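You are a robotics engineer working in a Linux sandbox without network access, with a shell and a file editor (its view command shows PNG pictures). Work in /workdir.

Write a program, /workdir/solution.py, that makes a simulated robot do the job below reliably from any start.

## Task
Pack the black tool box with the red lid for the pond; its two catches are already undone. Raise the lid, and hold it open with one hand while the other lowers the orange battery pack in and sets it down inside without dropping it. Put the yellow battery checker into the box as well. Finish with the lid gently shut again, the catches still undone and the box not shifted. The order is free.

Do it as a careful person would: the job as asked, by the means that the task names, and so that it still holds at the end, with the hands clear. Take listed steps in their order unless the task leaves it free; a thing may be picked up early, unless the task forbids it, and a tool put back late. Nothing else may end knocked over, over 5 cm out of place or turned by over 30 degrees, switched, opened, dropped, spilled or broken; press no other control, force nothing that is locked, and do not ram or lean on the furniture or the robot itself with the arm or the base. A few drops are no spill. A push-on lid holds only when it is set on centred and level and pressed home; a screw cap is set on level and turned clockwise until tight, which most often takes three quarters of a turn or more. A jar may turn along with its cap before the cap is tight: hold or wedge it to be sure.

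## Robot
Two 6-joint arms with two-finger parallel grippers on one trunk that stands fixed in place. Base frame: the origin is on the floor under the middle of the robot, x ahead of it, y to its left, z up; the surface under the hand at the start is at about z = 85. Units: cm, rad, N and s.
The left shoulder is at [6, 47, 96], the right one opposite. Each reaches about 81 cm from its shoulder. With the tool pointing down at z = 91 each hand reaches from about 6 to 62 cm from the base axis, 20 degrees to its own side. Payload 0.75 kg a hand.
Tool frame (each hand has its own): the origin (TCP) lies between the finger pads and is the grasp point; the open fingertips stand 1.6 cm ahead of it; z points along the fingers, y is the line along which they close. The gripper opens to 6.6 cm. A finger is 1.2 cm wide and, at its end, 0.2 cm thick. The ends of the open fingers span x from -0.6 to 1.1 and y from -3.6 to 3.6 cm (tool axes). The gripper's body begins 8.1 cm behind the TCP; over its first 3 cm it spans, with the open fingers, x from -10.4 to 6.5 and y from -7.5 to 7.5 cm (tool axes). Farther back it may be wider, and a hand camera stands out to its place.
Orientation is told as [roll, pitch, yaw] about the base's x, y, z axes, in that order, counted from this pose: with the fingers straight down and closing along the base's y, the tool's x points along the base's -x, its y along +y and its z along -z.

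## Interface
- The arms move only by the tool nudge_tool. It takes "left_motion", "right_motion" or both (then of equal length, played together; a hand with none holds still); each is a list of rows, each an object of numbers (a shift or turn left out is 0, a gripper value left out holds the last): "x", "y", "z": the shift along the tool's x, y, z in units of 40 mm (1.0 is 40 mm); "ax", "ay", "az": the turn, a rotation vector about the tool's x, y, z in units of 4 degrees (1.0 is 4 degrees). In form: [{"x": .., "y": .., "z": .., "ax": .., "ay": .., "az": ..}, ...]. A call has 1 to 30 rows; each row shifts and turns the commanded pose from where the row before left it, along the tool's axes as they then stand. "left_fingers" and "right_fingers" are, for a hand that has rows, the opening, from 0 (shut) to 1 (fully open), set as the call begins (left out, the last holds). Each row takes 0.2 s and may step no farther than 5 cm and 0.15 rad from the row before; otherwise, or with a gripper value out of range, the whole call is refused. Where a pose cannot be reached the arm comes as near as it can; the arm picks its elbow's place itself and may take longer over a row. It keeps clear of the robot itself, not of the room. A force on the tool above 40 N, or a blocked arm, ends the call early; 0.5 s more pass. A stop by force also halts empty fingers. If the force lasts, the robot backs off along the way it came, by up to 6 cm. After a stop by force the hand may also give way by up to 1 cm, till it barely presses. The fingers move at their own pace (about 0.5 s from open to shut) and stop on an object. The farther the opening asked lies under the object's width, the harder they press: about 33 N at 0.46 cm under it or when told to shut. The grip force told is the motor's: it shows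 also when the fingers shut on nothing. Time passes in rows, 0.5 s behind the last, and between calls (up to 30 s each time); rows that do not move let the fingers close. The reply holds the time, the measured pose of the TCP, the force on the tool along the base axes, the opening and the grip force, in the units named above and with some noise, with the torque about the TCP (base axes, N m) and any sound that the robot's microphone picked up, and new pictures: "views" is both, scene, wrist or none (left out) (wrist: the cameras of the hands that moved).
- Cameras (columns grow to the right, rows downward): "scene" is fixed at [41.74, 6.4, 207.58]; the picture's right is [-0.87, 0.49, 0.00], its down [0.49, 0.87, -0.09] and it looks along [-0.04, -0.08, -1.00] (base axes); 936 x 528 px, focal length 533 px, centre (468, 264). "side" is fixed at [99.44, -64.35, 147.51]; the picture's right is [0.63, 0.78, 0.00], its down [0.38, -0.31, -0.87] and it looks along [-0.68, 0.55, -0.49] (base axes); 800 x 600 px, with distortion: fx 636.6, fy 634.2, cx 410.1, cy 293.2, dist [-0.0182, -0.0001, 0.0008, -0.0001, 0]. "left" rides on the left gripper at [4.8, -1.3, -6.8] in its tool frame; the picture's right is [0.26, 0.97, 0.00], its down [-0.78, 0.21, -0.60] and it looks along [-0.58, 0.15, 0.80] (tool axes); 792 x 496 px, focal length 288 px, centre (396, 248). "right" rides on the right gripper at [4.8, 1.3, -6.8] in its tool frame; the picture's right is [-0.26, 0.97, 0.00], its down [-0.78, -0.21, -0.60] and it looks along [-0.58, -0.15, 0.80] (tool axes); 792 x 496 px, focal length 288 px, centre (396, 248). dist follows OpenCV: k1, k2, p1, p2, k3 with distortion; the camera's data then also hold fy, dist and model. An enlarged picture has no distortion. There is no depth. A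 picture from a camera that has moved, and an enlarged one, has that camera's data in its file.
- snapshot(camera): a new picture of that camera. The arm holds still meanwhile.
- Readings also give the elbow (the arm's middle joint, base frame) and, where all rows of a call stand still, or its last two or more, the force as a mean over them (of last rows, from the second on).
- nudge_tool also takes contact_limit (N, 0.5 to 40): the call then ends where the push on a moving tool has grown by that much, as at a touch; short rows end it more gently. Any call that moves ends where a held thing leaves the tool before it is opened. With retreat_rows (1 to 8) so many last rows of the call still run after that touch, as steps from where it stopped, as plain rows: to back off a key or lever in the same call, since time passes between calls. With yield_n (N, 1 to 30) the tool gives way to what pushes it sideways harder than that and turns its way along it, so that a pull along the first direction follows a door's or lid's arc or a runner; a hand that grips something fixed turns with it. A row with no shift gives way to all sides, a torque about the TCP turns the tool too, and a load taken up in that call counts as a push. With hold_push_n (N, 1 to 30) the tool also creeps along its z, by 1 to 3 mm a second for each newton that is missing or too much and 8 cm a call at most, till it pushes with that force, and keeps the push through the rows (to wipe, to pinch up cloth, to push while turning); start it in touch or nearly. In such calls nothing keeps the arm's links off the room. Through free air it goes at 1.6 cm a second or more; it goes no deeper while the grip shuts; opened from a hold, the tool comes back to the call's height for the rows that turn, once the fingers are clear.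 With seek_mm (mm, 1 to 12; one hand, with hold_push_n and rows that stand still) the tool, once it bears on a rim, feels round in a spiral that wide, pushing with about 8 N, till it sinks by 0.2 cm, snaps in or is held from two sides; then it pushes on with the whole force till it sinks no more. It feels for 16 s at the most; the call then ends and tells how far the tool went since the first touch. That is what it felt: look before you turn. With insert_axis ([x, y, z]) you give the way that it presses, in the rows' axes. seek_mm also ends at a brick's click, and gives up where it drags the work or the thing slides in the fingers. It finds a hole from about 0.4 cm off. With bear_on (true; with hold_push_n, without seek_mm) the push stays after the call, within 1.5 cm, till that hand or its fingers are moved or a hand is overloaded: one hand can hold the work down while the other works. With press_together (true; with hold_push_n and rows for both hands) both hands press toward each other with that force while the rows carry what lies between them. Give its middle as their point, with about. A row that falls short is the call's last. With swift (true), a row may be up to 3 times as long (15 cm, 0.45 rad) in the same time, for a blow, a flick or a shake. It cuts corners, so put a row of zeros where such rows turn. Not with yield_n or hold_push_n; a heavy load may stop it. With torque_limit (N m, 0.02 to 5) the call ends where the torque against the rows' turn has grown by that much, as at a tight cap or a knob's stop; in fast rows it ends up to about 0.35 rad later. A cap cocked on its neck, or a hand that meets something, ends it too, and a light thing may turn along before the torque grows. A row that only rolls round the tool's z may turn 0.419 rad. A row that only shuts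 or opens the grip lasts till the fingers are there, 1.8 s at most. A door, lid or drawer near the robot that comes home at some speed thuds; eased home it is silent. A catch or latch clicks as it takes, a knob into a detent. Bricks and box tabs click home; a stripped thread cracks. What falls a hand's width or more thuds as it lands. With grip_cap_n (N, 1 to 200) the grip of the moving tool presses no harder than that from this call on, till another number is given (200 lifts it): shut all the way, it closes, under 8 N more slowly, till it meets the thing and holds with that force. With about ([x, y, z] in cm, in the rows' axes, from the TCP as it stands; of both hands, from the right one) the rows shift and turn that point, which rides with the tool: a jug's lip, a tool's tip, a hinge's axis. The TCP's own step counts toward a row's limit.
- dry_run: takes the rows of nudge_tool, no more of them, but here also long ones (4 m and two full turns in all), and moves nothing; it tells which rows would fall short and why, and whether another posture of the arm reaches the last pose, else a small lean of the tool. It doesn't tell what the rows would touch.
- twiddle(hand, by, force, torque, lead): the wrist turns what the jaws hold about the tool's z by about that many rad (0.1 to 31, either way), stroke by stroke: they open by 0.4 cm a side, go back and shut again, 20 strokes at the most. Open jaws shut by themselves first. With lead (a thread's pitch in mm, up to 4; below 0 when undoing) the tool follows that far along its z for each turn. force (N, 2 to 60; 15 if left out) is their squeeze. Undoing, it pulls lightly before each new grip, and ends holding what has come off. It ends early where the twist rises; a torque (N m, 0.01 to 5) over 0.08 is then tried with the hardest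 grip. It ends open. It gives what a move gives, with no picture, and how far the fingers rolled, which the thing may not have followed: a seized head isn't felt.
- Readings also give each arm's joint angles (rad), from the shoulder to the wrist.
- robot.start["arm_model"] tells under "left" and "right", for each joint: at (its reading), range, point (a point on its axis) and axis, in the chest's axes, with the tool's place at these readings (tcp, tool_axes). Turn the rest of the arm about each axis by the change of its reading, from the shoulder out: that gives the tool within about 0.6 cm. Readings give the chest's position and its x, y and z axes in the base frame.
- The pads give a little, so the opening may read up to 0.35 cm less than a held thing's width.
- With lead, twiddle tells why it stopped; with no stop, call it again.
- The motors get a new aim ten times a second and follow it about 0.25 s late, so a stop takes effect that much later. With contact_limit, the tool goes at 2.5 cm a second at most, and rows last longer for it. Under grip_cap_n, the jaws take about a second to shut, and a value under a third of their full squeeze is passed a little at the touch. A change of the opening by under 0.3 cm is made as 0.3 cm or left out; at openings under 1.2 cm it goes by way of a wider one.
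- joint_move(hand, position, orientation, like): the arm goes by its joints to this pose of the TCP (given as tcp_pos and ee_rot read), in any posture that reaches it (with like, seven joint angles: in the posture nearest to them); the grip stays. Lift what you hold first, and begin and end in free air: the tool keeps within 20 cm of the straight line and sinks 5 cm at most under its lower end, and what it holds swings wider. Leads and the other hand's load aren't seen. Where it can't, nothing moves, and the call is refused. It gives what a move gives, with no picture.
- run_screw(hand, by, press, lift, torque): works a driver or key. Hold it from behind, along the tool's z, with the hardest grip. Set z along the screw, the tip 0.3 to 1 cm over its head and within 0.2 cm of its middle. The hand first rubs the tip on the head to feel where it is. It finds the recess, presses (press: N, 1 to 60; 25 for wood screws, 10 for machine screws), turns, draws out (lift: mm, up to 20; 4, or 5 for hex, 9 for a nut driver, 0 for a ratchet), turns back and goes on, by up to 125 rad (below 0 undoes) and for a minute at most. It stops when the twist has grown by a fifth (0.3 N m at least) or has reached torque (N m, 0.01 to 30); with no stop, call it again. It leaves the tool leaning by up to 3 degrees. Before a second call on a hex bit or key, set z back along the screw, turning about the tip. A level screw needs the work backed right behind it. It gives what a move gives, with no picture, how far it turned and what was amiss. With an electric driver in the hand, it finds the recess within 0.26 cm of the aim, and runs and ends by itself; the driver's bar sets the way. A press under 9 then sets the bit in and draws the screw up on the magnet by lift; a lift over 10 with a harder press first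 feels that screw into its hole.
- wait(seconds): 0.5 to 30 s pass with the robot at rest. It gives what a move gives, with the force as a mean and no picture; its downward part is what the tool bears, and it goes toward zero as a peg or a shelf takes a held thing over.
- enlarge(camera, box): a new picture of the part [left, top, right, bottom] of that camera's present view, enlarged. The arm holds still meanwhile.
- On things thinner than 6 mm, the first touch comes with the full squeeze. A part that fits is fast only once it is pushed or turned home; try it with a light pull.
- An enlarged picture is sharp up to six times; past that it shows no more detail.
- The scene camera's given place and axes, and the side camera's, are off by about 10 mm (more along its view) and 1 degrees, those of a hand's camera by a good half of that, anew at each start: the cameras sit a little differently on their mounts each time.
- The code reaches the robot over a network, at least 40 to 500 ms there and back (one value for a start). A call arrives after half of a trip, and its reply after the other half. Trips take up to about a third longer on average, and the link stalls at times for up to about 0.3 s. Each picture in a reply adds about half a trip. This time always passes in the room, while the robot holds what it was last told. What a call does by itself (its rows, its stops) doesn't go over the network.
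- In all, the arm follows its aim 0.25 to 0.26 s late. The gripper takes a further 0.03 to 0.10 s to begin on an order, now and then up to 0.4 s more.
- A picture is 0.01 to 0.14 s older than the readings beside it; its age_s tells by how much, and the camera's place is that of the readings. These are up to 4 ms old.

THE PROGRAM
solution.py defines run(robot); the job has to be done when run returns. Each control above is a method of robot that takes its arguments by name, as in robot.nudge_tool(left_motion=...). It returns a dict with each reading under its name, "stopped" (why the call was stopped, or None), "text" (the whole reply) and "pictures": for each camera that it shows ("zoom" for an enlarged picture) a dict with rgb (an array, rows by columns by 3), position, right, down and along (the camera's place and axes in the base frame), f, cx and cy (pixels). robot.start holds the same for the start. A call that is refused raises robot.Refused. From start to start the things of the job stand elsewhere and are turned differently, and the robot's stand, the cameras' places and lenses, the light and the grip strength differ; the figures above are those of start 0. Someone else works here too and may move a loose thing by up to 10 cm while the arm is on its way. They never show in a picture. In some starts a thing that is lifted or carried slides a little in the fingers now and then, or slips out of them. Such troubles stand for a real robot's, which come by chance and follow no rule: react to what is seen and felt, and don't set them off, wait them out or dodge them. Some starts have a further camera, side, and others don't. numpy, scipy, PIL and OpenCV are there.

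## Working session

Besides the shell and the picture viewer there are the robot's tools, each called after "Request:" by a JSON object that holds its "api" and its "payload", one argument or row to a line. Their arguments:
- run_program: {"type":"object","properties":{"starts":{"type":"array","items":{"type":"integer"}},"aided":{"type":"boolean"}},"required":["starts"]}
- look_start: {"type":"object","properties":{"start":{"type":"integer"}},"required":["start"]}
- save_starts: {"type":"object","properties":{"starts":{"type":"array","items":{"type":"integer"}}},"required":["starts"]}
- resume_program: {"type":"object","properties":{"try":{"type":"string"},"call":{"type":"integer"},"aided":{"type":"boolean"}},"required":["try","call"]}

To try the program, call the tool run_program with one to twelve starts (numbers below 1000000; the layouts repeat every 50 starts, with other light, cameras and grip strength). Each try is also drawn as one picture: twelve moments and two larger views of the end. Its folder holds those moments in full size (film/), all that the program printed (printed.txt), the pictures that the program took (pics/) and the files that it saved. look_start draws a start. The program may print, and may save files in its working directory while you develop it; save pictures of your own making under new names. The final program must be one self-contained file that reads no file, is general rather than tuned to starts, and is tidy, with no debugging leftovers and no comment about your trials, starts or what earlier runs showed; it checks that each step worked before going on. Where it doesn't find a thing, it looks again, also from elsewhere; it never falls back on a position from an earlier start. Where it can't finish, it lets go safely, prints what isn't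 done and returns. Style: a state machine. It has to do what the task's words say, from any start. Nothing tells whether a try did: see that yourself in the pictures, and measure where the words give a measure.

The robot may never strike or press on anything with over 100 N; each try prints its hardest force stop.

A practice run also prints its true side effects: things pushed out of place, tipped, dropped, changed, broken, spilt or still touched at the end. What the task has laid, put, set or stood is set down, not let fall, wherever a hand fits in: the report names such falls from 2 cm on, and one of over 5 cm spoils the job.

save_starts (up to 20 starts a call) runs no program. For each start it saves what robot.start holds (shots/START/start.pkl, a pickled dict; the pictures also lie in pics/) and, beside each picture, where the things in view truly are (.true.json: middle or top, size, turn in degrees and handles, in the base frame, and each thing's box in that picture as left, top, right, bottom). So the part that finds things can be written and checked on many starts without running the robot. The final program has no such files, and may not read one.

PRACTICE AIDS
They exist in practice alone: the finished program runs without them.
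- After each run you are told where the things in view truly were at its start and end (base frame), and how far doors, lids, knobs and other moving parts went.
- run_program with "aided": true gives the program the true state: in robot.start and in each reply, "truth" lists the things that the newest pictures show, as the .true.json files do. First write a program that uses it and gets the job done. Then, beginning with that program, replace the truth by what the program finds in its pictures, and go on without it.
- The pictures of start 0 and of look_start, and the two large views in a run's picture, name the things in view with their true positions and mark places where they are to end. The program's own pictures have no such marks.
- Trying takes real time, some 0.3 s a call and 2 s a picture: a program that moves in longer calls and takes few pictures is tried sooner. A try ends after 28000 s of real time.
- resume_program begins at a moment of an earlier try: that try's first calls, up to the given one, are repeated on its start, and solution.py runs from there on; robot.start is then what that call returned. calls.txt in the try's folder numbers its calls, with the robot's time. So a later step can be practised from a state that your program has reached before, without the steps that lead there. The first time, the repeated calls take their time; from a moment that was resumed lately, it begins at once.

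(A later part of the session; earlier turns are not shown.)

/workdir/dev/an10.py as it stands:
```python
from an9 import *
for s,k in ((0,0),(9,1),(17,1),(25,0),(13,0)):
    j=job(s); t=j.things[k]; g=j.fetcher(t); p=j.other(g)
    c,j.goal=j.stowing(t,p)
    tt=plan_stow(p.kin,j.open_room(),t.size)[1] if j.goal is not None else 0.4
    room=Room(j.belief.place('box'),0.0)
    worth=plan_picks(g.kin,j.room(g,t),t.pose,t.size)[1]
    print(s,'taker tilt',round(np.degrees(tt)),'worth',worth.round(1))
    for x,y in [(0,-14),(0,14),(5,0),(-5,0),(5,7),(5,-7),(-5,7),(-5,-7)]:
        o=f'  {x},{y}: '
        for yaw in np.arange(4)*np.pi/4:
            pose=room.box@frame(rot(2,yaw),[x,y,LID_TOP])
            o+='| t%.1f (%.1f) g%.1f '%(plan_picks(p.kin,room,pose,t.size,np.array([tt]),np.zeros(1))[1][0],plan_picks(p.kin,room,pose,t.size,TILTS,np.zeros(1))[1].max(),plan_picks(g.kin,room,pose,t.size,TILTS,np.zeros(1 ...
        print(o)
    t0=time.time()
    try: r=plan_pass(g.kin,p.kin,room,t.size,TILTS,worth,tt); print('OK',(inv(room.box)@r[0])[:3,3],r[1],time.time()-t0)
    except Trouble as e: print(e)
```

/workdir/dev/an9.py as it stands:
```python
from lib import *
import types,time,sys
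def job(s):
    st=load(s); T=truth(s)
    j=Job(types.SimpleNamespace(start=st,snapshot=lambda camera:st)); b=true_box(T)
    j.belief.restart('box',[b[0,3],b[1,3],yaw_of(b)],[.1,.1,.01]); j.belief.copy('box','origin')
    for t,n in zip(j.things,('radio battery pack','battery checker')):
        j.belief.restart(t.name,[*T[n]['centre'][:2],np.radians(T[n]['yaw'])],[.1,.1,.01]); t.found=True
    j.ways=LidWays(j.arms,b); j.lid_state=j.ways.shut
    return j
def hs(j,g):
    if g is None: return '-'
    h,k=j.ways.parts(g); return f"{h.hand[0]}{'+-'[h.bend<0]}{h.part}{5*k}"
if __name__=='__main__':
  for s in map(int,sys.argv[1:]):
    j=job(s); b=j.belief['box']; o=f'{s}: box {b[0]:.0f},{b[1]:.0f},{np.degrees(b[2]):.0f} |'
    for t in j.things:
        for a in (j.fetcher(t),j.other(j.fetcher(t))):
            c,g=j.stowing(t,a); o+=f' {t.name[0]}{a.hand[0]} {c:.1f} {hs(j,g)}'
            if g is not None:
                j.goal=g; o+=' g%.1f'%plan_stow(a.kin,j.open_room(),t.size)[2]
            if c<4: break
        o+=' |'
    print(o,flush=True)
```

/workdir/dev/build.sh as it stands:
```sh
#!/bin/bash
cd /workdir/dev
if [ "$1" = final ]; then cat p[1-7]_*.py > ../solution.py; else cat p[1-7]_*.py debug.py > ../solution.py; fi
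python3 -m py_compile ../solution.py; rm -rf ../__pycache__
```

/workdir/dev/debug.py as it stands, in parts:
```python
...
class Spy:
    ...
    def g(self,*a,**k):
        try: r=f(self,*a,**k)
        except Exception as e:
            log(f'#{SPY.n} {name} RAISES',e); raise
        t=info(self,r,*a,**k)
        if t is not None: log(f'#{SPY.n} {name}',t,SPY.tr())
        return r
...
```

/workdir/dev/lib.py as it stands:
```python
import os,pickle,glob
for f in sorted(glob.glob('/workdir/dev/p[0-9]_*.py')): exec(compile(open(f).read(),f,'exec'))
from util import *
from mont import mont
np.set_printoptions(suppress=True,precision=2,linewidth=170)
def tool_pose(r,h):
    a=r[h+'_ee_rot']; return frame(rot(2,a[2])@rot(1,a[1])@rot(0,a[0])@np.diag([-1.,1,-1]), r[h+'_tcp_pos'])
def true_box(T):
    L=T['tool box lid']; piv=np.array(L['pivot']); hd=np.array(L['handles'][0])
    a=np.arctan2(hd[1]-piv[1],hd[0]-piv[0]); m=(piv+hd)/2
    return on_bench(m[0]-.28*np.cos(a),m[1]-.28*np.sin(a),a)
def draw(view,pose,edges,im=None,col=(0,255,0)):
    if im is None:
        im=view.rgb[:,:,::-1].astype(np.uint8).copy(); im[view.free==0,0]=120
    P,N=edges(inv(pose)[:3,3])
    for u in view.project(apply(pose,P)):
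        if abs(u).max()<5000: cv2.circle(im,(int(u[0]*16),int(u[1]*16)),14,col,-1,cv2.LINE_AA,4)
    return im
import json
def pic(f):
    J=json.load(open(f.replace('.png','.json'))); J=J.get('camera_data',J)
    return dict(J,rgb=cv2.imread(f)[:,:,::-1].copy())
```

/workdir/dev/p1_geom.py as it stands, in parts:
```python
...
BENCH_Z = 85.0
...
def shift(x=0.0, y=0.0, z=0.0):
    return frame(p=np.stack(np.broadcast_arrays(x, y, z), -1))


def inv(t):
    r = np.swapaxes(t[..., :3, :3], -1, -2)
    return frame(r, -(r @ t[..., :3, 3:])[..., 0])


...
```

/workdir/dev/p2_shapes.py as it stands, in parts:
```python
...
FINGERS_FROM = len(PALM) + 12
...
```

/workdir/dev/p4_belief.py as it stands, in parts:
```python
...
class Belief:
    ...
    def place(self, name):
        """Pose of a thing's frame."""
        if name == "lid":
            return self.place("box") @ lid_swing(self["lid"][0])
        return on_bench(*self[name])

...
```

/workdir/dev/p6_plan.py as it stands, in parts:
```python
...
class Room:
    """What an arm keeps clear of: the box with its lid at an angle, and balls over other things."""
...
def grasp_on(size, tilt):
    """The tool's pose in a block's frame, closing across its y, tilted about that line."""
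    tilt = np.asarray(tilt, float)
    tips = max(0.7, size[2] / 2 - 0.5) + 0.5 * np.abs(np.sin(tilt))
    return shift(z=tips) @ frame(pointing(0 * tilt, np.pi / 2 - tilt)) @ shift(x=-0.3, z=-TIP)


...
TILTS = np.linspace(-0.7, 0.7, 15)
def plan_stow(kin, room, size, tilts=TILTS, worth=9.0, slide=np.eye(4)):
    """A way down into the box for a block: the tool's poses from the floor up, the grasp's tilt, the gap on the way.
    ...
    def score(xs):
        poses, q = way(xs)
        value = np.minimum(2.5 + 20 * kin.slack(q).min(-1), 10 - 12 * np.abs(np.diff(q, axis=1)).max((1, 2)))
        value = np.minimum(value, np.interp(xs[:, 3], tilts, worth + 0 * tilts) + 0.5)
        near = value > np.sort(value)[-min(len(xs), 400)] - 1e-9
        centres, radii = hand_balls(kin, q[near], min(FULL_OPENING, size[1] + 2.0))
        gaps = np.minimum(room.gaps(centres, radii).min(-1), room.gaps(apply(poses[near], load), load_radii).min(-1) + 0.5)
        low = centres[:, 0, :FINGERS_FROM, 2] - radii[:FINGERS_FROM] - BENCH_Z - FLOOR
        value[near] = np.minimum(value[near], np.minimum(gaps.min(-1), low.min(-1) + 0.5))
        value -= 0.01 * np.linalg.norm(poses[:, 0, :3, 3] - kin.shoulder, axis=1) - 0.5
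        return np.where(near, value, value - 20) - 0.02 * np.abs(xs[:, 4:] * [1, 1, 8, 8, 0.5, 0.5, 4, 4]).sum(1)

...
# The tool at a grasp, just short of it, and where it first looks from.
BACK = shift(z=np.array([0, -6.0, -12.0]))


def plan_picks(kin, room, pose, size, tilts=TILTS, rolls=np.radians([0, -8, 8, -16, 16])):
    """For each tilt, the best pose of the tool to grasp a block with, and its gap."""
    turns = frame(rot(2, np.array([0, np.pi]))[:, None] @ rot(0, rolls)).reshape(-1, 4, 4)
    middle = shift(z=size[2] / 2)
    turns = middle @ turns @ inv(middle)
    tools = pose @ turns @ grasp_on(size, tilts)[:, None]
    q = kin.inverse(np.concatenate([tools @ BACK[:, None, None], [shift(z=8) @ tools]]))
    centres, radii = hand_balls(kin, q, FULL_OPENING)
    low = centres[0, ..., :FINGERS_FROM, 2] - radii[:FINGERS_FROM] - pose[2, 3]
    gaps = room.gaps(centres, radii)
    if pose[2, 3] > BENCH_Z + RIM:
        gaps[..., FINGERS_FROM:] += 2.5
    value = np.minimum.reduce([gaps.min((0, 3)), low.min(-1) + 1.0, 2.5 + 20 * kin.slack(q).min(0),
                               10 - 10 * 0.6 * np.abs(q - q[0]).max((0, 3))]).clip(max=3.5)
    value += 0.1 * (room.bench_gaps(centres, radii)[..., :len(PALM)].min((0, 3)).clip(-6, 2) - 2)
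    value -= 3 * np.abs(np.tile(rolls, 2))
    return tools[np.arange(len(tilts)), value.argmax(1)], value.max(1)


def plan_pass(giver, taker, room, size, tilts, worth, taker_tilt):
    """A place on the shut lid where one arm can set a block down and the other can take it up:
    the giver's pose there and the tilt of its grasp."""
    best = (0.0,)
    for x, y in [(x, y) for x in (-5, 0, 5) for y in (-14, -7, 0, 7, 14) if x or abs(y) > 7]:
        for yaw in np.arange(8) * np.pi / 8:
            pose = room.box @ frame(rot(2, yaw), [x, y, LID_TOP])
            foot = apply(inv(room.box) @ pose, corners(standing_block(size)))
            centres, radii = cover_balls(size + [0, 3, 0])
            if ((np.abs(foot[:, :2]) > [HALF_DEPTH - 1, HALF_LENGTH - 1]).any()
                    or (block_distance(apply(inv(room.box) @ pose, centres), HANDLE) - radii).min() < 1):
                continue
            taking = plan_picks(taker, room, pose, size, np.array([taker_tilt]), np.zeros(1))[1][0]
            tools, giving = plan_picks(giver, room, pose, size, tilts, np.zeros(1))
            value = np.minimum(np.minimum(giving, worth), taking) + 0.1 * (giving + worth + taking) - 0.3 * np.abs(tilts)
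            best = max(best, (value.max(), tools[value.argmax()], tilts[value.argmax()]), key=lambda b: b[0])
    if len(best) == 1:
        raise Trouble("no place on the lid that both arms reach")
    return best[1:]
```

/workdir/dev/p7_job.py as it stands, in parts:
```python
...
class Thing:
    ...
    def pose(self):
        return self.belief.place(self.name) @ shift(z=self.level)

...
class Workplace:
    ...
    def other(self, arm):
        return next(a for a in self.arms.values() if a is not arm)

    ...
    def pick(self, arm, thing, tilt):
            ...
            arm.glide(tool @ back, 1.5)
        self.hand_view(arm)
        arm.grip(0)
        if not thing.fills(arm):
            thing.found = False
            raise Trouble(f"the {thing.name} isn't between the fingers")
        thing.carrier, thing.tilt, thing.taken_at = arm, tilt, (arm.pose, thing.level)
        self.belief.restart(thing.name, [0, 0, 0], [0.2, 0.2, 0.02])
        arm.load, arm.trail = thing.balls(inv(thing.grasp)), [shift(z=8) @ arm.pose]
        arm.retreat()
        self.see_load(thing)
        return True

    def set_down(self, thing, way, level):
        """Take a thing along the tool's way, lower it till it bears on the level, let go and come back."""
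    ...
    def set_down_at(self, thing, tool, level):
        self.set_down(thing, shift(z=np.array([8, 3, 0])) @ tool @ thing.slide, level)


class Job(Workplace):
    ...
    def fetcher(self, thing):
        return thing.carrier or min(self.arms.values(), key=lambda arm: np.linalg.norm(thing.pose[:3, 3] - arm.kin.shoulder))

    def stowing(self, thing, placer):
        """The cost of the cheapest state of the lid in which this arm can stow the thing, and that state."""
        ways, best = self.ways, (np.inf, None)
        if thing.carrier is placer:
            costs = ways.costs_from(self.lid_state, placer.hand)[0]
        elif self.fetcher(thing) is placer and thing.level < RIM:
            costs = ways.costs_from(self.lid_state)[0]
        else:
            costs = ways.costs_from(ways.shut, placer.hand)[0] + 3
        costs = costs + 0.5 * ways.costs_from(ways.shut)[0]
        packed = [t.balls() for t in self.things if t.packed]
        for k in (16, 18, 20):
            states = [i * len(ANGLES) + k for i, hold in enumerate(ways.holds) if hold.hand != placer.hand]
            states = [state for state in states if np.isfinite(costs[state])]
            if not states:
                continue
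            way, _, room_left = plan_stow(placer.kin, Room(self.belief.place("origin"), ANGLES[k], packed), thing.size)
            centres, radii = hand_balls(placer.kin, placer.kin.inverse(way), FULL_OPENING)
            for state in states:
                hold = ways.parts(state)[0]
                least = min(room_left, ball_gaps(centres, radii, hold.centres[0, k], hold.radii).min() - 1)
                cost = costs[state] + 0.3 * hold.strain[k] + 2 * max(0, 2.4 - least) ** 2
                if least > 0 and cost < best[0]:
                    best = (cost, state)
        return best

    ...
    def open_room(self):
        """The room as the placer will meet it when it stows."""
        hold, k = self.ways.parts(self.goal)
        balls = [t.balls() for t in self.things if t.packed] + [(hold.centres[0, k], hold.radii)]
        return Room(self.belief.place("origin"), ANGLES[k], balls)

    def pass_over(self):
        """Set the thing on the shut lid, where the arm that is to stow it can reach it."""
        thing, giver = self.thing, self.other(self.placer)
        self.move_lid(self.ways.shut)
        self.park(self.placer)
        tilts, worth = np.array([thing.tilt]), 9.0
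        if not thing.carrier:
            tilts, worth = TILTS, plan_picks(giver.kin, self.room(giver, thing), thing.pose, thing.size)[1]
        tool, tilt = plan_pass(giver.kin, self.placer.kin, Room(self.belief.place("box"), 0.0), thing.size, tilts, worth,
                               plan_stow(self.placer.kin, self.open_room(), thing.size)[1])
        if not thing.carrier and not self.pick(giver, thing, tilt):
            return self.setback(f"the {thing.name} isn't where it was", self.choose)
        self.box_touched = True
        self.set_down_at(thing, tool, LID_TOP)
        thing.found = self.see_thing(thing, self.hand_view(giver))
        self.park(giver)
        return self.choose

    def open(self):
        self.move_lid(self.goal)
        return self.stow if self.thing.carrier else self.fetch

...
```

```bash
cd /workdir/dev; python3 - <<'E'
s=open('p6_plan.py').read()
s=s.replace("- radii[:FINGERS_FROM] - pose[2, 3]\n","- radii[:FINGERS_FROM] - BENCH_Z\n")
open('p6_plan.py','w').write(s)
E
python3 an10.py
```

```text
0 taker tilt 40 worth [3.5 3.5 3.5 3.5 3.5 3.5 3.5 3.5 3.5 3.5 3.5 3.5 3.5 3.5 3.5]
  0,-14: | t-8.6 (-8.6) g3.5 | t-8.6 (-8.6) g3.5 | t-8.6 (-8.6) g3.5 | t-8.6 (-8.6) g3.5 
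  0,14: | t-5.1 (-2.9) g-8.6 | t-8.6 (-8.6) g0.4 | t3.3 (3.5) g-8.6 | t3.5 (3.5) g-8.6 
  5,0: | t-8.6 (-8.6) g3.2 | t-8.6 (-8.6) g2.2 | t-8.6 (-8.6) g0.1 | t-8.6 (-8.6) g-8.6 
  -5,0: | t-8.6 (-8.6) g3.5 | t-8.6 (-8.6) g3.5 | t-8.6 (-8.6) g2.3 | t-8.6 (-8.6) g-8.6 
  5,7: | t-8.6 (-8.6) g-8.6 | t-8.6 (-8.6) g1.4 | t-8.6 (-8.6) g-8.6 | t-8.6 (-8.6) g-8.6 
  5,-7: | t-8.6 (-8.6) g3.5 | t-8.6 (-8.6) g2.9 | t-8.6 (-8.6) g2.7 | t-8.6 (-8.6) g-8.6 
  -5,7: | t-8.6 (-8.6) g3.5 | t-8.6 (-8.6) g3.5 | t-0.5 (1.1) g2.3 | t3.1 (3.5) g-8.6 
  -5,-7: | t-8.6 (-8.6) g3.5 | t-8.6 (-8.6) g3.5 | t-8.6 (-8.6) g2.7 | t-8.6 (-8.6) g1.5 
OK [-5.31 13.26 21.94] 0.7 0.11232614517211914
9 taker tilt 22 worth [2.8 3.5 3.5 3.5 3.5 3.5 3.5 3.5 3.5 3.5 3.5 3.5 3.5 3.5 3.5]
  0,-14: | t3.3 (3.4) g3.4 | t-8.6 (-0.7) g3.4 | t3.3 (3.4) g-8.6 | t3.3 (3.4) g-8.6 
  0,14: | t-8.6 (-8.6) g-8.6 | t-8.6 (-8.6) g-8.6 | t-8.6 (-8.6) g-8.6 | t-8.6 (-8.6) g-8.6 
  5,0: | t-8.6 (3.4) g-8.6 | t-8.6 (-8.6) g-8.6 | t-3.4 (2.0) g-8.6 | t2.0 (3.4) g-8.6 
  -5,0: | t-8.6 (-8.6) g3.4 | t-8.6 (-8.6) g3.3 | t-8.6 (-8.6) g-8.6 | t-8.6 (0.2) g-8.6 
  5,7: | t-8.6 (-8.6) g-8.6 | t-8.6 (-8.6) g-8.6 | t-8.6 (1.4) g-8.6 | t-8.6 (3.3) g-8.6 
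  5,-7: | t3.3 (3.4) g-8.6 | t-8.6 (-8.6) g-8.6 | t2.1 (2.5) g-8.6 | t3.3 (3.4) g-8.6 
  -5,7: | t-8.6 (-8.6) g-8.6 | t-8.6 (-8.6) g1.8 | t-8.6 (-8.6) g-8.6 | t-8.6 (-8.6) g-8.6 
  -5,-7: | t-8.6 (2.6) g3.4 | t-8.6 (-8.6) g3.4 | t-8.6 (1.9) g-2.5 | t-5.1 (2.0) g-8.6 
OK [ -0.66 -14.    20.62] 0.5999999999999999 0.06931734085083008
17 taker tilt 23 worth [2.3 3.1 3.5 3.5 3.5 3.5 3.5 3.5 3.5 3.5 3.5 3.5 3.5 3.1 3.1]
  0,-14: | t3.3 (3.4) g3.4 | t-8.6 (-0.9) g3.4 | t-8.6 (3.4) g0.6 | t3.3 (3.4) g-0.6 
  0,14: | t-8.6 (-8.6) g-8.6 | t-8.6 (-8.6) g-8.6 | t-8.6 (-8.6) g-8.6 | t-8.6 (-8.6) g-8.6 
  5,0: | t-8.6 (3.4) g-8.6 | t-8.6 (-8.6) g-1.3 | t-8.6 (1.7) g-8.6 | t-0.2 (3.4) g-8.6 
  -5,0: | t-8.6 (-8.6) g3.4 | t-8.6 (-8.6) g3.4 | t-8.6 (-8.6) g1.6 | t-8.6 (1.5) g-8.6 
  5,7: | t-8.6 (-8.6) g-8.6 | t-8.6 (-8.6) g-8.6 | t-8.6 (-3.1) g-8.6 | t-8.6 (3.3) g-8.6 
  5,-7: | t3.3 (3.4) g1.8 | t-8.6 (-8.6) g1.6 | t0.5 (2.5) g-8.6 | t3.3 (3.4) g-8.6 
  -5,7: | t-8.6 (-8.6) g-5.6 | t-8.6 (-8.6) g3.3 | t-8.6 (-8.6) g-8.6 | t-8.6 (-8.6) g-8.6 
  -5,-7: | t-8.6 (2.4) g3.4 | t-8.6 (-8.6) g3.4 | t-8.6 (-8.6) g2.5 | t-8.6 (1.8) g-8.6 
OK [ -0.35 -14.    20.64] 0.3999999999999999 0.06582188606262207
25 taker tilt 26 worth [ 3.5  3.5  3.5  3.5  3.5  3.   2.1  1.1  0.2 -0.6  0.8  2.3  3.1  3.5  3.5]
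  0,-14: | t-8.6 (-8.6) g-8.6 | t-8.6 (-8.6) g-8.6 | t-8.6 (-8.6) g-8.6 | t-8.6 (-8.6) g-8.6 
  0,14: | t-8.6 (3.5) g3.5 | t-8.6 (3.2) g-3.8 | t-8.6 (-8.6) g3.5 | t-8.6 (-8.6) g3.5 
  5,0: | t-8.6 (3.5) g-8.6 | t-8.6 (3.5) g-8.6 | t-8.6 (-8.6) g-4.5 | t-8.6 (-8.6) g1.4 
  -5,0: | t-8.6 (-8.6) g3.5 | t-8.6 (-8.6) g-8.6 | t-8.6 (-8.6) g2.3 | t-8.6 (-8.6) g3.5 
  5,7: | t-2.9 (3.5) g3.5 | t-3.7 (3.5) g-8.6 | t-8.6 (-8.6) g2.7 | t-8.6 (-8.6) g2.8 
  5,-7: | t-8.6 (-8.6) g-8.6 | t-8.6 (0.5) g-8.6 | t-8.6 (-8.6) g-8.6 | t-8.6 (-8.6) g-8.6 
  -5,7: | t-8.6 (-8.6) g3.5 | t-8.6 (-8.6) g-8.6 | t-8.6 (-8.6) g2.7 | t-8.6 (-8.6) g3.5 
  -5,-7: | t-8.6 (-8.6) g-8.6 | t-8.6 (-8.6) g-8.6 | t-8.6 (-8.6) g2.1 | t-8.6 (-8.6) g3.5 
OK [ 3.94 13.56 21.63] -0.6 0.11089491844177246
13 taker tilt 23 worth [3.5 3.5 3.5 3.5 3.5 3.5 3.5 3.5 3.5 3.5 3.5 3.5 3.5 3.5 3.5]
  0,-14: | t-8.6 (-8.6) g2.3 | t-8.6 (-8.6) g-8.6 | t-8.6 (-8.6) g2.2 | t-8.6 (-8.6) g3.5 
  0,14: | t-8.6 (-8.6) g3.5 | t-8.6 (-8.6) g3.5 | t-8.6 (-8.6) g3.5 | t-8.6 (-8.6) g3.5 
  5,0: | t-8.6 (-8.6) g3.5 | t-8.6 (-8.6) g-8.6 | t-8.6 (-8.6) g2.3 | t-8.6 (-8.6) g3.0 
  -5,0: | t-8.6 (-8.6) g3.5 | t-8.6 (-8.6) g2.3 | t-8.6 (-8.6) g2.3 | t-8.6 (-8.6) g3.5 
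  5,7: | t-8.6 (-8.6) g3.5 | t-8.6 (-8.6) g3.3 | t-8.6 (-8.6) g2.7 | t-8.6 (-8.6) g3.1 
  5,-7: | t-8.6 (-8.6) g3.5 | t-8.6 (-8.6) g-8.6 | t-8.6 (-8.6) g2.3 | t-8.6 (-8.6) g3.1 
  -5,7: | t-8.6 (-8.6) g3.5 | t-8.6 (-8.6) g3.5 | t-8.6 (-8.6) g2.7 | t-8.6 (-8.6) g3.5 
  -5,-7: | t-8.6 (-8.6) g3.5 | t-8.6 (-8.6) g-0.4 | t-8.6 (-8.6) g2.3 | t-8.6 (-8.6) g3.5 
no place on the lid that both arms reach
```

```bash
cd /workdir/dev; python3 - <<'E'
s=open('p6_plan.py').read()
s=s.replace('''BACK = shift(z=np.array([0, -6.0, -12.0]))
''','''BACK = shift(z=np.array([0, -6.0, -12.0]))


def lifting(tool):
    """The two poses by which the tool takes a thing up from this one."""
    return [shift(z=2.5) @ tool, shift(z=3.0) @ tool @ shift(z=-5.5)]
''')
s=s.replace("[shift(z=8) @ tools]]))","lifting(tools)]))")
s=s.replace("for x in (-5, 0, 5) for y in (-14, -7, 0, 7, 14) if x or abs(y) > 7]:\n        for yaw in np.arange(8) * np.pi / 8:",
            "for x in (-6, -3, 0, 3, 6) for y in (-16, -14.5, -12, -6, 0, 6, 12, 14.5, 16)]:\n        for yaw in np.arange(12) * np.pi / 12:")
s=s.replace('''            tools, giving = plan_picks(giver''','''            if taking < 0:
                continue
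            tools, giving = plan_picks(giver''')
open('p6_plan.py','w').write(s)
s=open('p7_job.py').read()
s=s.replace("[shift(z=8) @ arm.pose]\n","lifting(arm.pose)[::-1]\n")
s=s.replace("self.set_down(thing, shift(z=np.array([8, 3, 0])) @ tool @ thing.slide, level)","self.set_down(thing, lifting(tool @ thing.slide)[::-1] + [tool @ thing.slide], level)")
s=s.replace("placer.hand)[0] + 3\n","placer.hand)[0] + 5\n")
s=s.replace("tilts, worth = TILTS, plan_picks(giver.kin, self.room(giver, thing), thing.pose, thing.size)[1]","tilts = 1.3 * TILTS\n            worth = plan_picks(giver.kin, self.room(giver, thing), thing.pose, thing.size, tilts)[1]")
open('p7_job.py','w').write(s)
E
cat > an10.py <<'E'
from an9 import *
for s,k in ((0,0),(9,1),(17,1),(25,0),(13,0)):
    j=job(s); t=j.things[k]; g=j.fetcher(t); p=j.other(g)
    c,j.goal=j.stowing(t,p)
    tt=plan_stow(p.kin,j.open_room(),t.size)[1] if j.goal is not None else 0.7
    room=Room(j.belief.place('box'),0.0); tilts=1.3*TILTS
    worth=plan_picks(g.kin,j.room(g,t),t.pose,t.size,tilts)[1]
    t0=time.time()
    try:
        r=plan_pass(g.kin,p.kin,room,t.size,tilts,worth,tt); pose=r[0]@inv(grasp_on(t.size,r[1]))
        print(s,'OK',(inv(room.box)@pose)[:3,3],np.degrees([tt,r[1]]),time.time()-t0,'taker',plan_picks(p.kin,room,pose,t.size)[1].round(1),'giver',plan_picks(g.kin,room,pose,t.size,np.array([r[1]]))[1].round(1))
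    except Trouble as e: print(s,e)
E
python3 an10.py; ./build.sh
```

```text
0 OK [-6.   12.   18.15] [ 40.11 -29.79] 0.3799314498901367 taker [ 3.5  3.5  3.1  2.7  2.5 -3.6 -8.6 -8.6 -8.6 -5.7  1.6  2.7  3.1  3.3  3.5] giver [3.5]
9 OK [ -3.   -16.    18.15] [21.97 22.35] 0.10442757606506348 taker [ 2.   3.3  3.3  3.3  3.2  2.3  1.4 -5.8  1.4  2.4  3.3  3.3  3.4  3.4  3. ] giver [3.3]
17 OK [ -0.   -16.    18.15] [22.65 22.35] 0.1041407585144043 taker [ 3.3  3.3  3.3  3.3  3.2  1.9 -0.7 -8.6 -2.3  1.5  3.3  3.3  3.4  3.4  3. ] giver [3.3]
25 OK [ 3.   14.5  18.15] [ 26.04 -22.35] 0.2849597930908203 taker [ 3.5  3.5  3.5  3.  -1.9 -8.6 -8.6 -8.6 -8.6 -8.6 -4.   2.7  3.5  3.5  3.5] giver [3.5]
13 OK [ 3.   14.5  18.15] [40.11 -7.45] 0.27951860427856445 taker [ 1.5  0.  -8.6 -8.6 -8.6 -8.6 -8.6 -8.6 -8.6 -8.6 -8.6 -8.6 -8.6 -0.9  3.5] giver [3.5]
```

Request:
{"api": "run_program", "payload": {
  "starts": [0,9,25],
  "aided": true
}}

```text
start 0: the program ran to its end; ended at 374 s after 185 calls; force stops 0; side effects: none; picture: runs/010_start0/film.png
truly, at the start (base frame, cm): tool box lid middle [43.5, -10.4, 101.7], turned to -0.0 degrees (shut 0.0, open 105.0); radio battery pack middle [50.0, -43.3, 87.5], turned 104.0 degrees; tool box middle [43.7, -10.4, 91.1], turned 93.0 degrees; battery checker middle [47.4, 34.3, 86.5], turned 81.0 degrees; vice jaw middle [28.0, -72.0, 92.0], slid to 0.0 (shut 0.0, open 8.0); vice screw bar middle [20.5, -72.0, 89.6], turned to 0.0 degrees (shut 0.0, open 200.0); hull end cap middle [58.5, 50.0, 85.8], turned -90.0 degrees; deck hatch plate middle [60.0, -46.0, 85.3], turned -90.0 degrees; left tool box catch middle [56.5, -21.0, 93.7], turned to 100.0 degrees (shut 0.0, open 100.0); brass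 nut middle [60.2, -59.6, 86.6], turned 2.0 degrees; steel parts dish middle [60.0, -63.0, 87.1], turned -90.0 degrees
truly, at the end (base frame, cm): tool box lid middle [43.6, -10.4, 101.7], turned to -0.0 degrees (shut 0.0, open 105.0); radio battery pack middle [41.4, -15.9, 87.9], turned 124.0 degrees; tool box middle [43.8, -10.4, 91.1], turned 93.0 degrees; battery checker middle [40.5, -5.1, 86.9], turned -120.0 degrees; vice jaw middle [28.0, -72.0, 92.0], slid to 0.0 (shut 0.0, open 8.0); vice screw bar middle [20.5, -72.0, 89.6], turned to 0.0 degrees (shut 0.0, open 200.0); hull end cap middle [58.5, 50.0, 85.8], turned -90.0 degrees; deck hatch plate middle [60.0, -46.0, 85.3], turned -90.0 degrees; left tool box catch middle [56.7, -20.9, 93.7], turned to 100.0 degrees (shut 0.0, open 100.0); brass nut middle [60.2, -59.6, 86.6], turned 2.0 degrees
truly, parts that move: tool box lid turns from 0 (shut) to 105 (open) degrees: -0 at the start, -0 to 104.1 on the way, -0 at the end; vice jaw slides from 0 (shut) to 80 (open) mm: 0 at the start, 0 to 0 on the way, 0 at the end; vice screw bar turns from 0 (shut) to 200 (open) degrees: 0 at the start, 0 to 0 on the way, 0 at the end; left tool box catch turns from 0 (shut) to 100 (open) degrees: 100 at the start, 100 to 100 on the way, 100 at the end; right tool box catch turns from 0 (shut) to 100 (open) degrees: 100 at the start, 100 to 100 on the way, 100 at the end; tray power lead turns from 0 (shut) to -25 (open) degrees: 0 at the start, 0 to 0 on the way, 0 at the end; rudder servo wheel turns from 0 (shut) to 45 (open) degrees: 0 at the start, 0 to 0 on the way, 0 at the end; plane servo wheel turns from 0 (shut) to 45 (open) degrees: -0 at the start, -0 to -0 on the way, -0 at the end
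The box is packed and shut.

start 9: the program ran to its end; ended at 317 s after 126 calls; force stops 4, the hardest at 40 N; side effects: checker was dropped, not set down; battery checker was let fall 7 cm into its place; picture: runs/010_start9/film.png
truly, at the start (base frame, cm): tool box lid middle [43.1, -3.9, 101.7], turned to -0.0 degrees (shut 0.0, open 105.0); radio battery pack middle [45.9, -26.4, 87.5], turned 47.0 degrees; tool box middle [43.1, -4.1, 91.1], turned 6.0 degrees; battery checker middle [35.9, 36.5, 86.5], turned -43.0 degrees; vice jaw middle [28.0, -62.0, 92.0], slid to 0.0 (shut 0.0, open 8.0); vice screw bar middle [20.5, -62.0, 89.6], turned to 0.0 degrees (shut 0.0, open 200.0); left tool box catch middle [33.2, -17.5, 93.7], turned to 100.0 degrees (shut 0.0, open 100.0); brass nut middle [60.2, -49.6, 86.6], turned 2.0 degrees; tray power lead middle [61.2, 30.5, 92.1], turned to 0.0 degrees (shut 0.0, open -25.0); steel parts dish middle [60.0, -53.0, 87.1], turned -90.0 degrees; rudder servo wheel middle [65.8, 34.3, 95.4], turned to 0.0 degrees (shut 0.0, open 45.0); hull end cap middle [58.5, 60.0, 85.8], turned -90.0 degrees; brass nut middle [62.2, -50.0, 86.6], turned -90.0 degrees; deck hatch plate middle [60.0, -36.0, 85.3], turned -90.0 degrees; rudder push rod middle [69.6, 48.4, 95.9], slid to -0.0 (shut 0.0, open 0.7); brass nut middle [63.4, -51.8, 86.6], turned -67.0 degrees
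truly, at the end (base frame, cm): tool box lid middle [43.1, -3.9, 101.7], turned to -0.0 degrees (shut 0.0, open 105.0); radio battery pack middle [45.9, -26.4, 87.5], turned 47.0 degrees; tool box middle [43.1, -4.1, 91.1], turned 6.0 degrees; battery checker middle [26.6, -13.7, 104.0], turned -123.0 degrees; left tool box catch middle [33.2, -17.5, 93.7], turned to 100.0 degrees (shut 0.0, open 100.0); vice jaw middle [28.0, -62.0, 92.0], slid to 0.0 (shut 0.0, open 8.0); right tool box catch middle [55.5, -15.3, 93.7], turned to 100.0 degrees (shut 0.0, open 100.0); vice screw bar middle [20.5, -62.0, 89.6], turned to 0.0 degrees (shut 0.0, open 200.0); small steel hex key middle [65.9, 16.7, 86.6], turned -54.0 degrees; tiny steel hex key middle [67.8, 13.9, 85.7], turned -54.0 degrees; tray power lead middle [61.2, 30.5, 92.1], turned to 0.0 degrees (shut 0.0, open -25.0); medium steel hex key middle [66.3, 16.6, 86.7], turned -54.0 degrees; hex key holder middle [67.8, 16.1, 85.7], turned -54.0 degrees; large steel hex key middle [66.8, 16.4, 86.5], turned -54.0 degrees; brass nut middle [60.2, -49.6, 86.6], turned 2.0 degrees; thin hex key middle [67.2, 22.3, 85.1], turned -90.0 degrees
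truly, parts that move: tool box lid turns from 0 (shut) to 105 (open) degrees: -0 at the start, -0 to -0 on the way, -0 at the end; vice jaw slides from 0 (shut) to 80 (open) mm: 0 at the start, 0 to 0 on the way, 0 at the end; vice screw bar turns from 0 (shut) to 200 (open) degrees: 0 at the start, 0 to 0 on the way, 0 at the end; left tool box catch turns from 0 (shut) to 100 (open) degrees: 100 at the start, 100 to 100 on the way, 100 at the end; tray power lead turns from 0 (shut) to -25 (open) degrees: 0 at the start, 0 to 0 on the way, 0 at the end; rudder servo wheel turns from 0 (shut) to 45 (open) degrees: 0 at the start, 0 to 0 on the way, 0 at the end; rudder push rod slides from 0 (shut) to 7 (open) mm: -0 at the start, -0 to -0 on the way, -0 at the end; plane servo wheel turns from 0 (shut) to 45 (open) degrees: -0 at the start, -0 to -0 on the way, -0 at the end
Setback: the left arm stopped: stopped in row 30 (left hand): the force on the tool passed its limit at 40 N (the readings are from after the stop) (hand on the other arm); the commanded pose is now the measured one
Setback: the left arm stopped: it fell short
Setback: the left arm stopped: stopped in row 7 (left hand): the force on the tool passed its limit at 40 N (the readings are from after the stop) (hand on the other arm); the commanded pose is now the measured one
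Setback: the left arm stopped: stopped in row 3 (left hand): the force on the tool passed its limit at 40 N (the readings are from after the stop) (hand on the other arm); the commanded pose is now the measured one
Setback: the left arm stopped: it fell short
Setback: the left arm stopped: stopped in row 1 (right hand): the held thing left the tool; the commanded pose is now the measured one
Setback: the left arm stopped: stopped in row 2 (left hand): the force on the tool passed its limit at 40 N (the readings are from after the stop) (hand on the other arm); the commanded pose is now the measured one
Setback: the left arm stopped: it fell short
Setback: the left arm stopped: it fell short
Setback: the left arm stopped: it fell short
Setback: the left arm stopped: it fell short
Setback: the right arm stopped: it fell short
Setback: the left arm stopped: it fell short
Not done: the pack isn't in the box; the checker isn't in the box

start 25: the program ran to its end; ended at 365 s after 209 calls; force stops 0; side effects: none; picture: runs/010_start25/film.png
truly, at the start (base frame, cm): tool box lid middle [42.4, -4.3, 101.7], turned to -0.0 degrees (shut 0.0, open 105.0); radio battery pack middle [43.1, -22.7, 87.5], turned -100.0 degrees; tool box middle [42.3, -4.1, 91.1], turned -170.0 degrees; battery checker middle [50.8, 29.1, 86.5], turned -80.0 degrees; vice jaw middle [28.0, -62.0, 92.0], slid to 0.0 (shut 0.0, open 8.0); vice screw bar middle [20.5, -62.0, 89.6], turned to 0.0 degrees (shut 0.0, open 200.0); brass nut middle [60.2, -49.6, 86.6], turned 2.0 degrees; tray power lead middle [61.2, 30.5, 92.1], turned to 0.0 degrees (shut 0.0, open -25.0); steel parts dish middle [60.0, -53.0, 87.1], turned -90.0 degrees; rudder servo wheel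 middle [65.8, 34.3, 95.4], turned to 0.0 degrees (shut 0.0, open 45.0); hull end cap middle [58.5, 60.0, 85.8], turned -90.0 degrees; deck hatch plate middle [60.0, -36.0, 85.3], turned -90.0 degrees; rudder push rod middle [69.6, 48.4, 95.9], slid to -0.0 (shut 0.0, open 0.7); plane servo wheel middle [68.2, 35.7, 95.3], turned to -0.0 degrees (shut 0.0, open 45.0)
truly, at the end (base frame, cm): tool box lid middle [42.4, -4.4, 101.7], turned to -0.0 degrees (shut 0.0, open 105.0); radio battery pack middle [35.4, -7.4, 87.9], turned -45.0 degrees; tool box middle [42.4, -4.2, 91.1], turned -171.0 degrees; battery checker middle [48.0, -6.2, 86.9], turned -50.0 degrees; vice jaw middle [28.0, -62.0, 92.0], slid to 0.0 (shut 0.0, open 8.0); vice screw bar middle [20.5, -62.0, 89.6], turned to 0.0 degrees (shut 0.0, open 200.0); brass nut middle [60.2, -49.6, 86.6], turned 2.0 degrees; tray power lead middle [61.2, 30.5, 92.1], turned to 0.0 degrees (shut 0.0, open -25.0); steel parts dish middle [60.0, -53.0, 87.1], turned -90.0 degrees; rudder servo wheel middle [65.8, 34.3, 95.4], turned to 0.0 degrees (shut 0.0, open 45.0); brass nut middle [62.2, -50.0, 86.6], turned -90.0 degrees; deck hatch plate middle [60.0, -36.0, 85.3], turned -90.0 degrees; rudder push rod middle [69.6, 48.4, 95.9], slid to -0.0 (shut 0.0, open 0.7)
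truly, parts that move: tool box lid turns from 0 (shut) to 105 (open) degrees: -0 at the start, -0 to 89.8 on the way, -0 at the end; vice jaw slides from 0 (shut) to 80 (open) mm: 0 at the start, 0 to 0 on the way, 0 at the end; vice screw bar turns from 0 (shut) to 200 (open) degrees: 0 at the start, 0 to 0 on the way, 0 at the end; tray power lead turns from 0 (shut) to -25 (open) degrees: 0 at the start, 0 to 0 on the way, 0 at the end; rudder servo wheel turns from 0 (shut) to 45 (open) degrees: 0 at the start, 0 to 0 on the way, 0 at the end; rudder push rod slides from 0 (shut) to 7 (open) mm: -0 at the start, -0 to -0 on the way, -0 at the end; plane servo wheel turns from 0 (shut) to 45 (open) degrees: -0 at the start, -0 to -0 on the way, -0 at the end; left tool box catch turns from 0 (shut) to 100 (open) degrees: 100 at the start, 100 to 100 on the way, 100 at the end
Setback: the lid hasn't followed the hand
The box is packed and shut.
```

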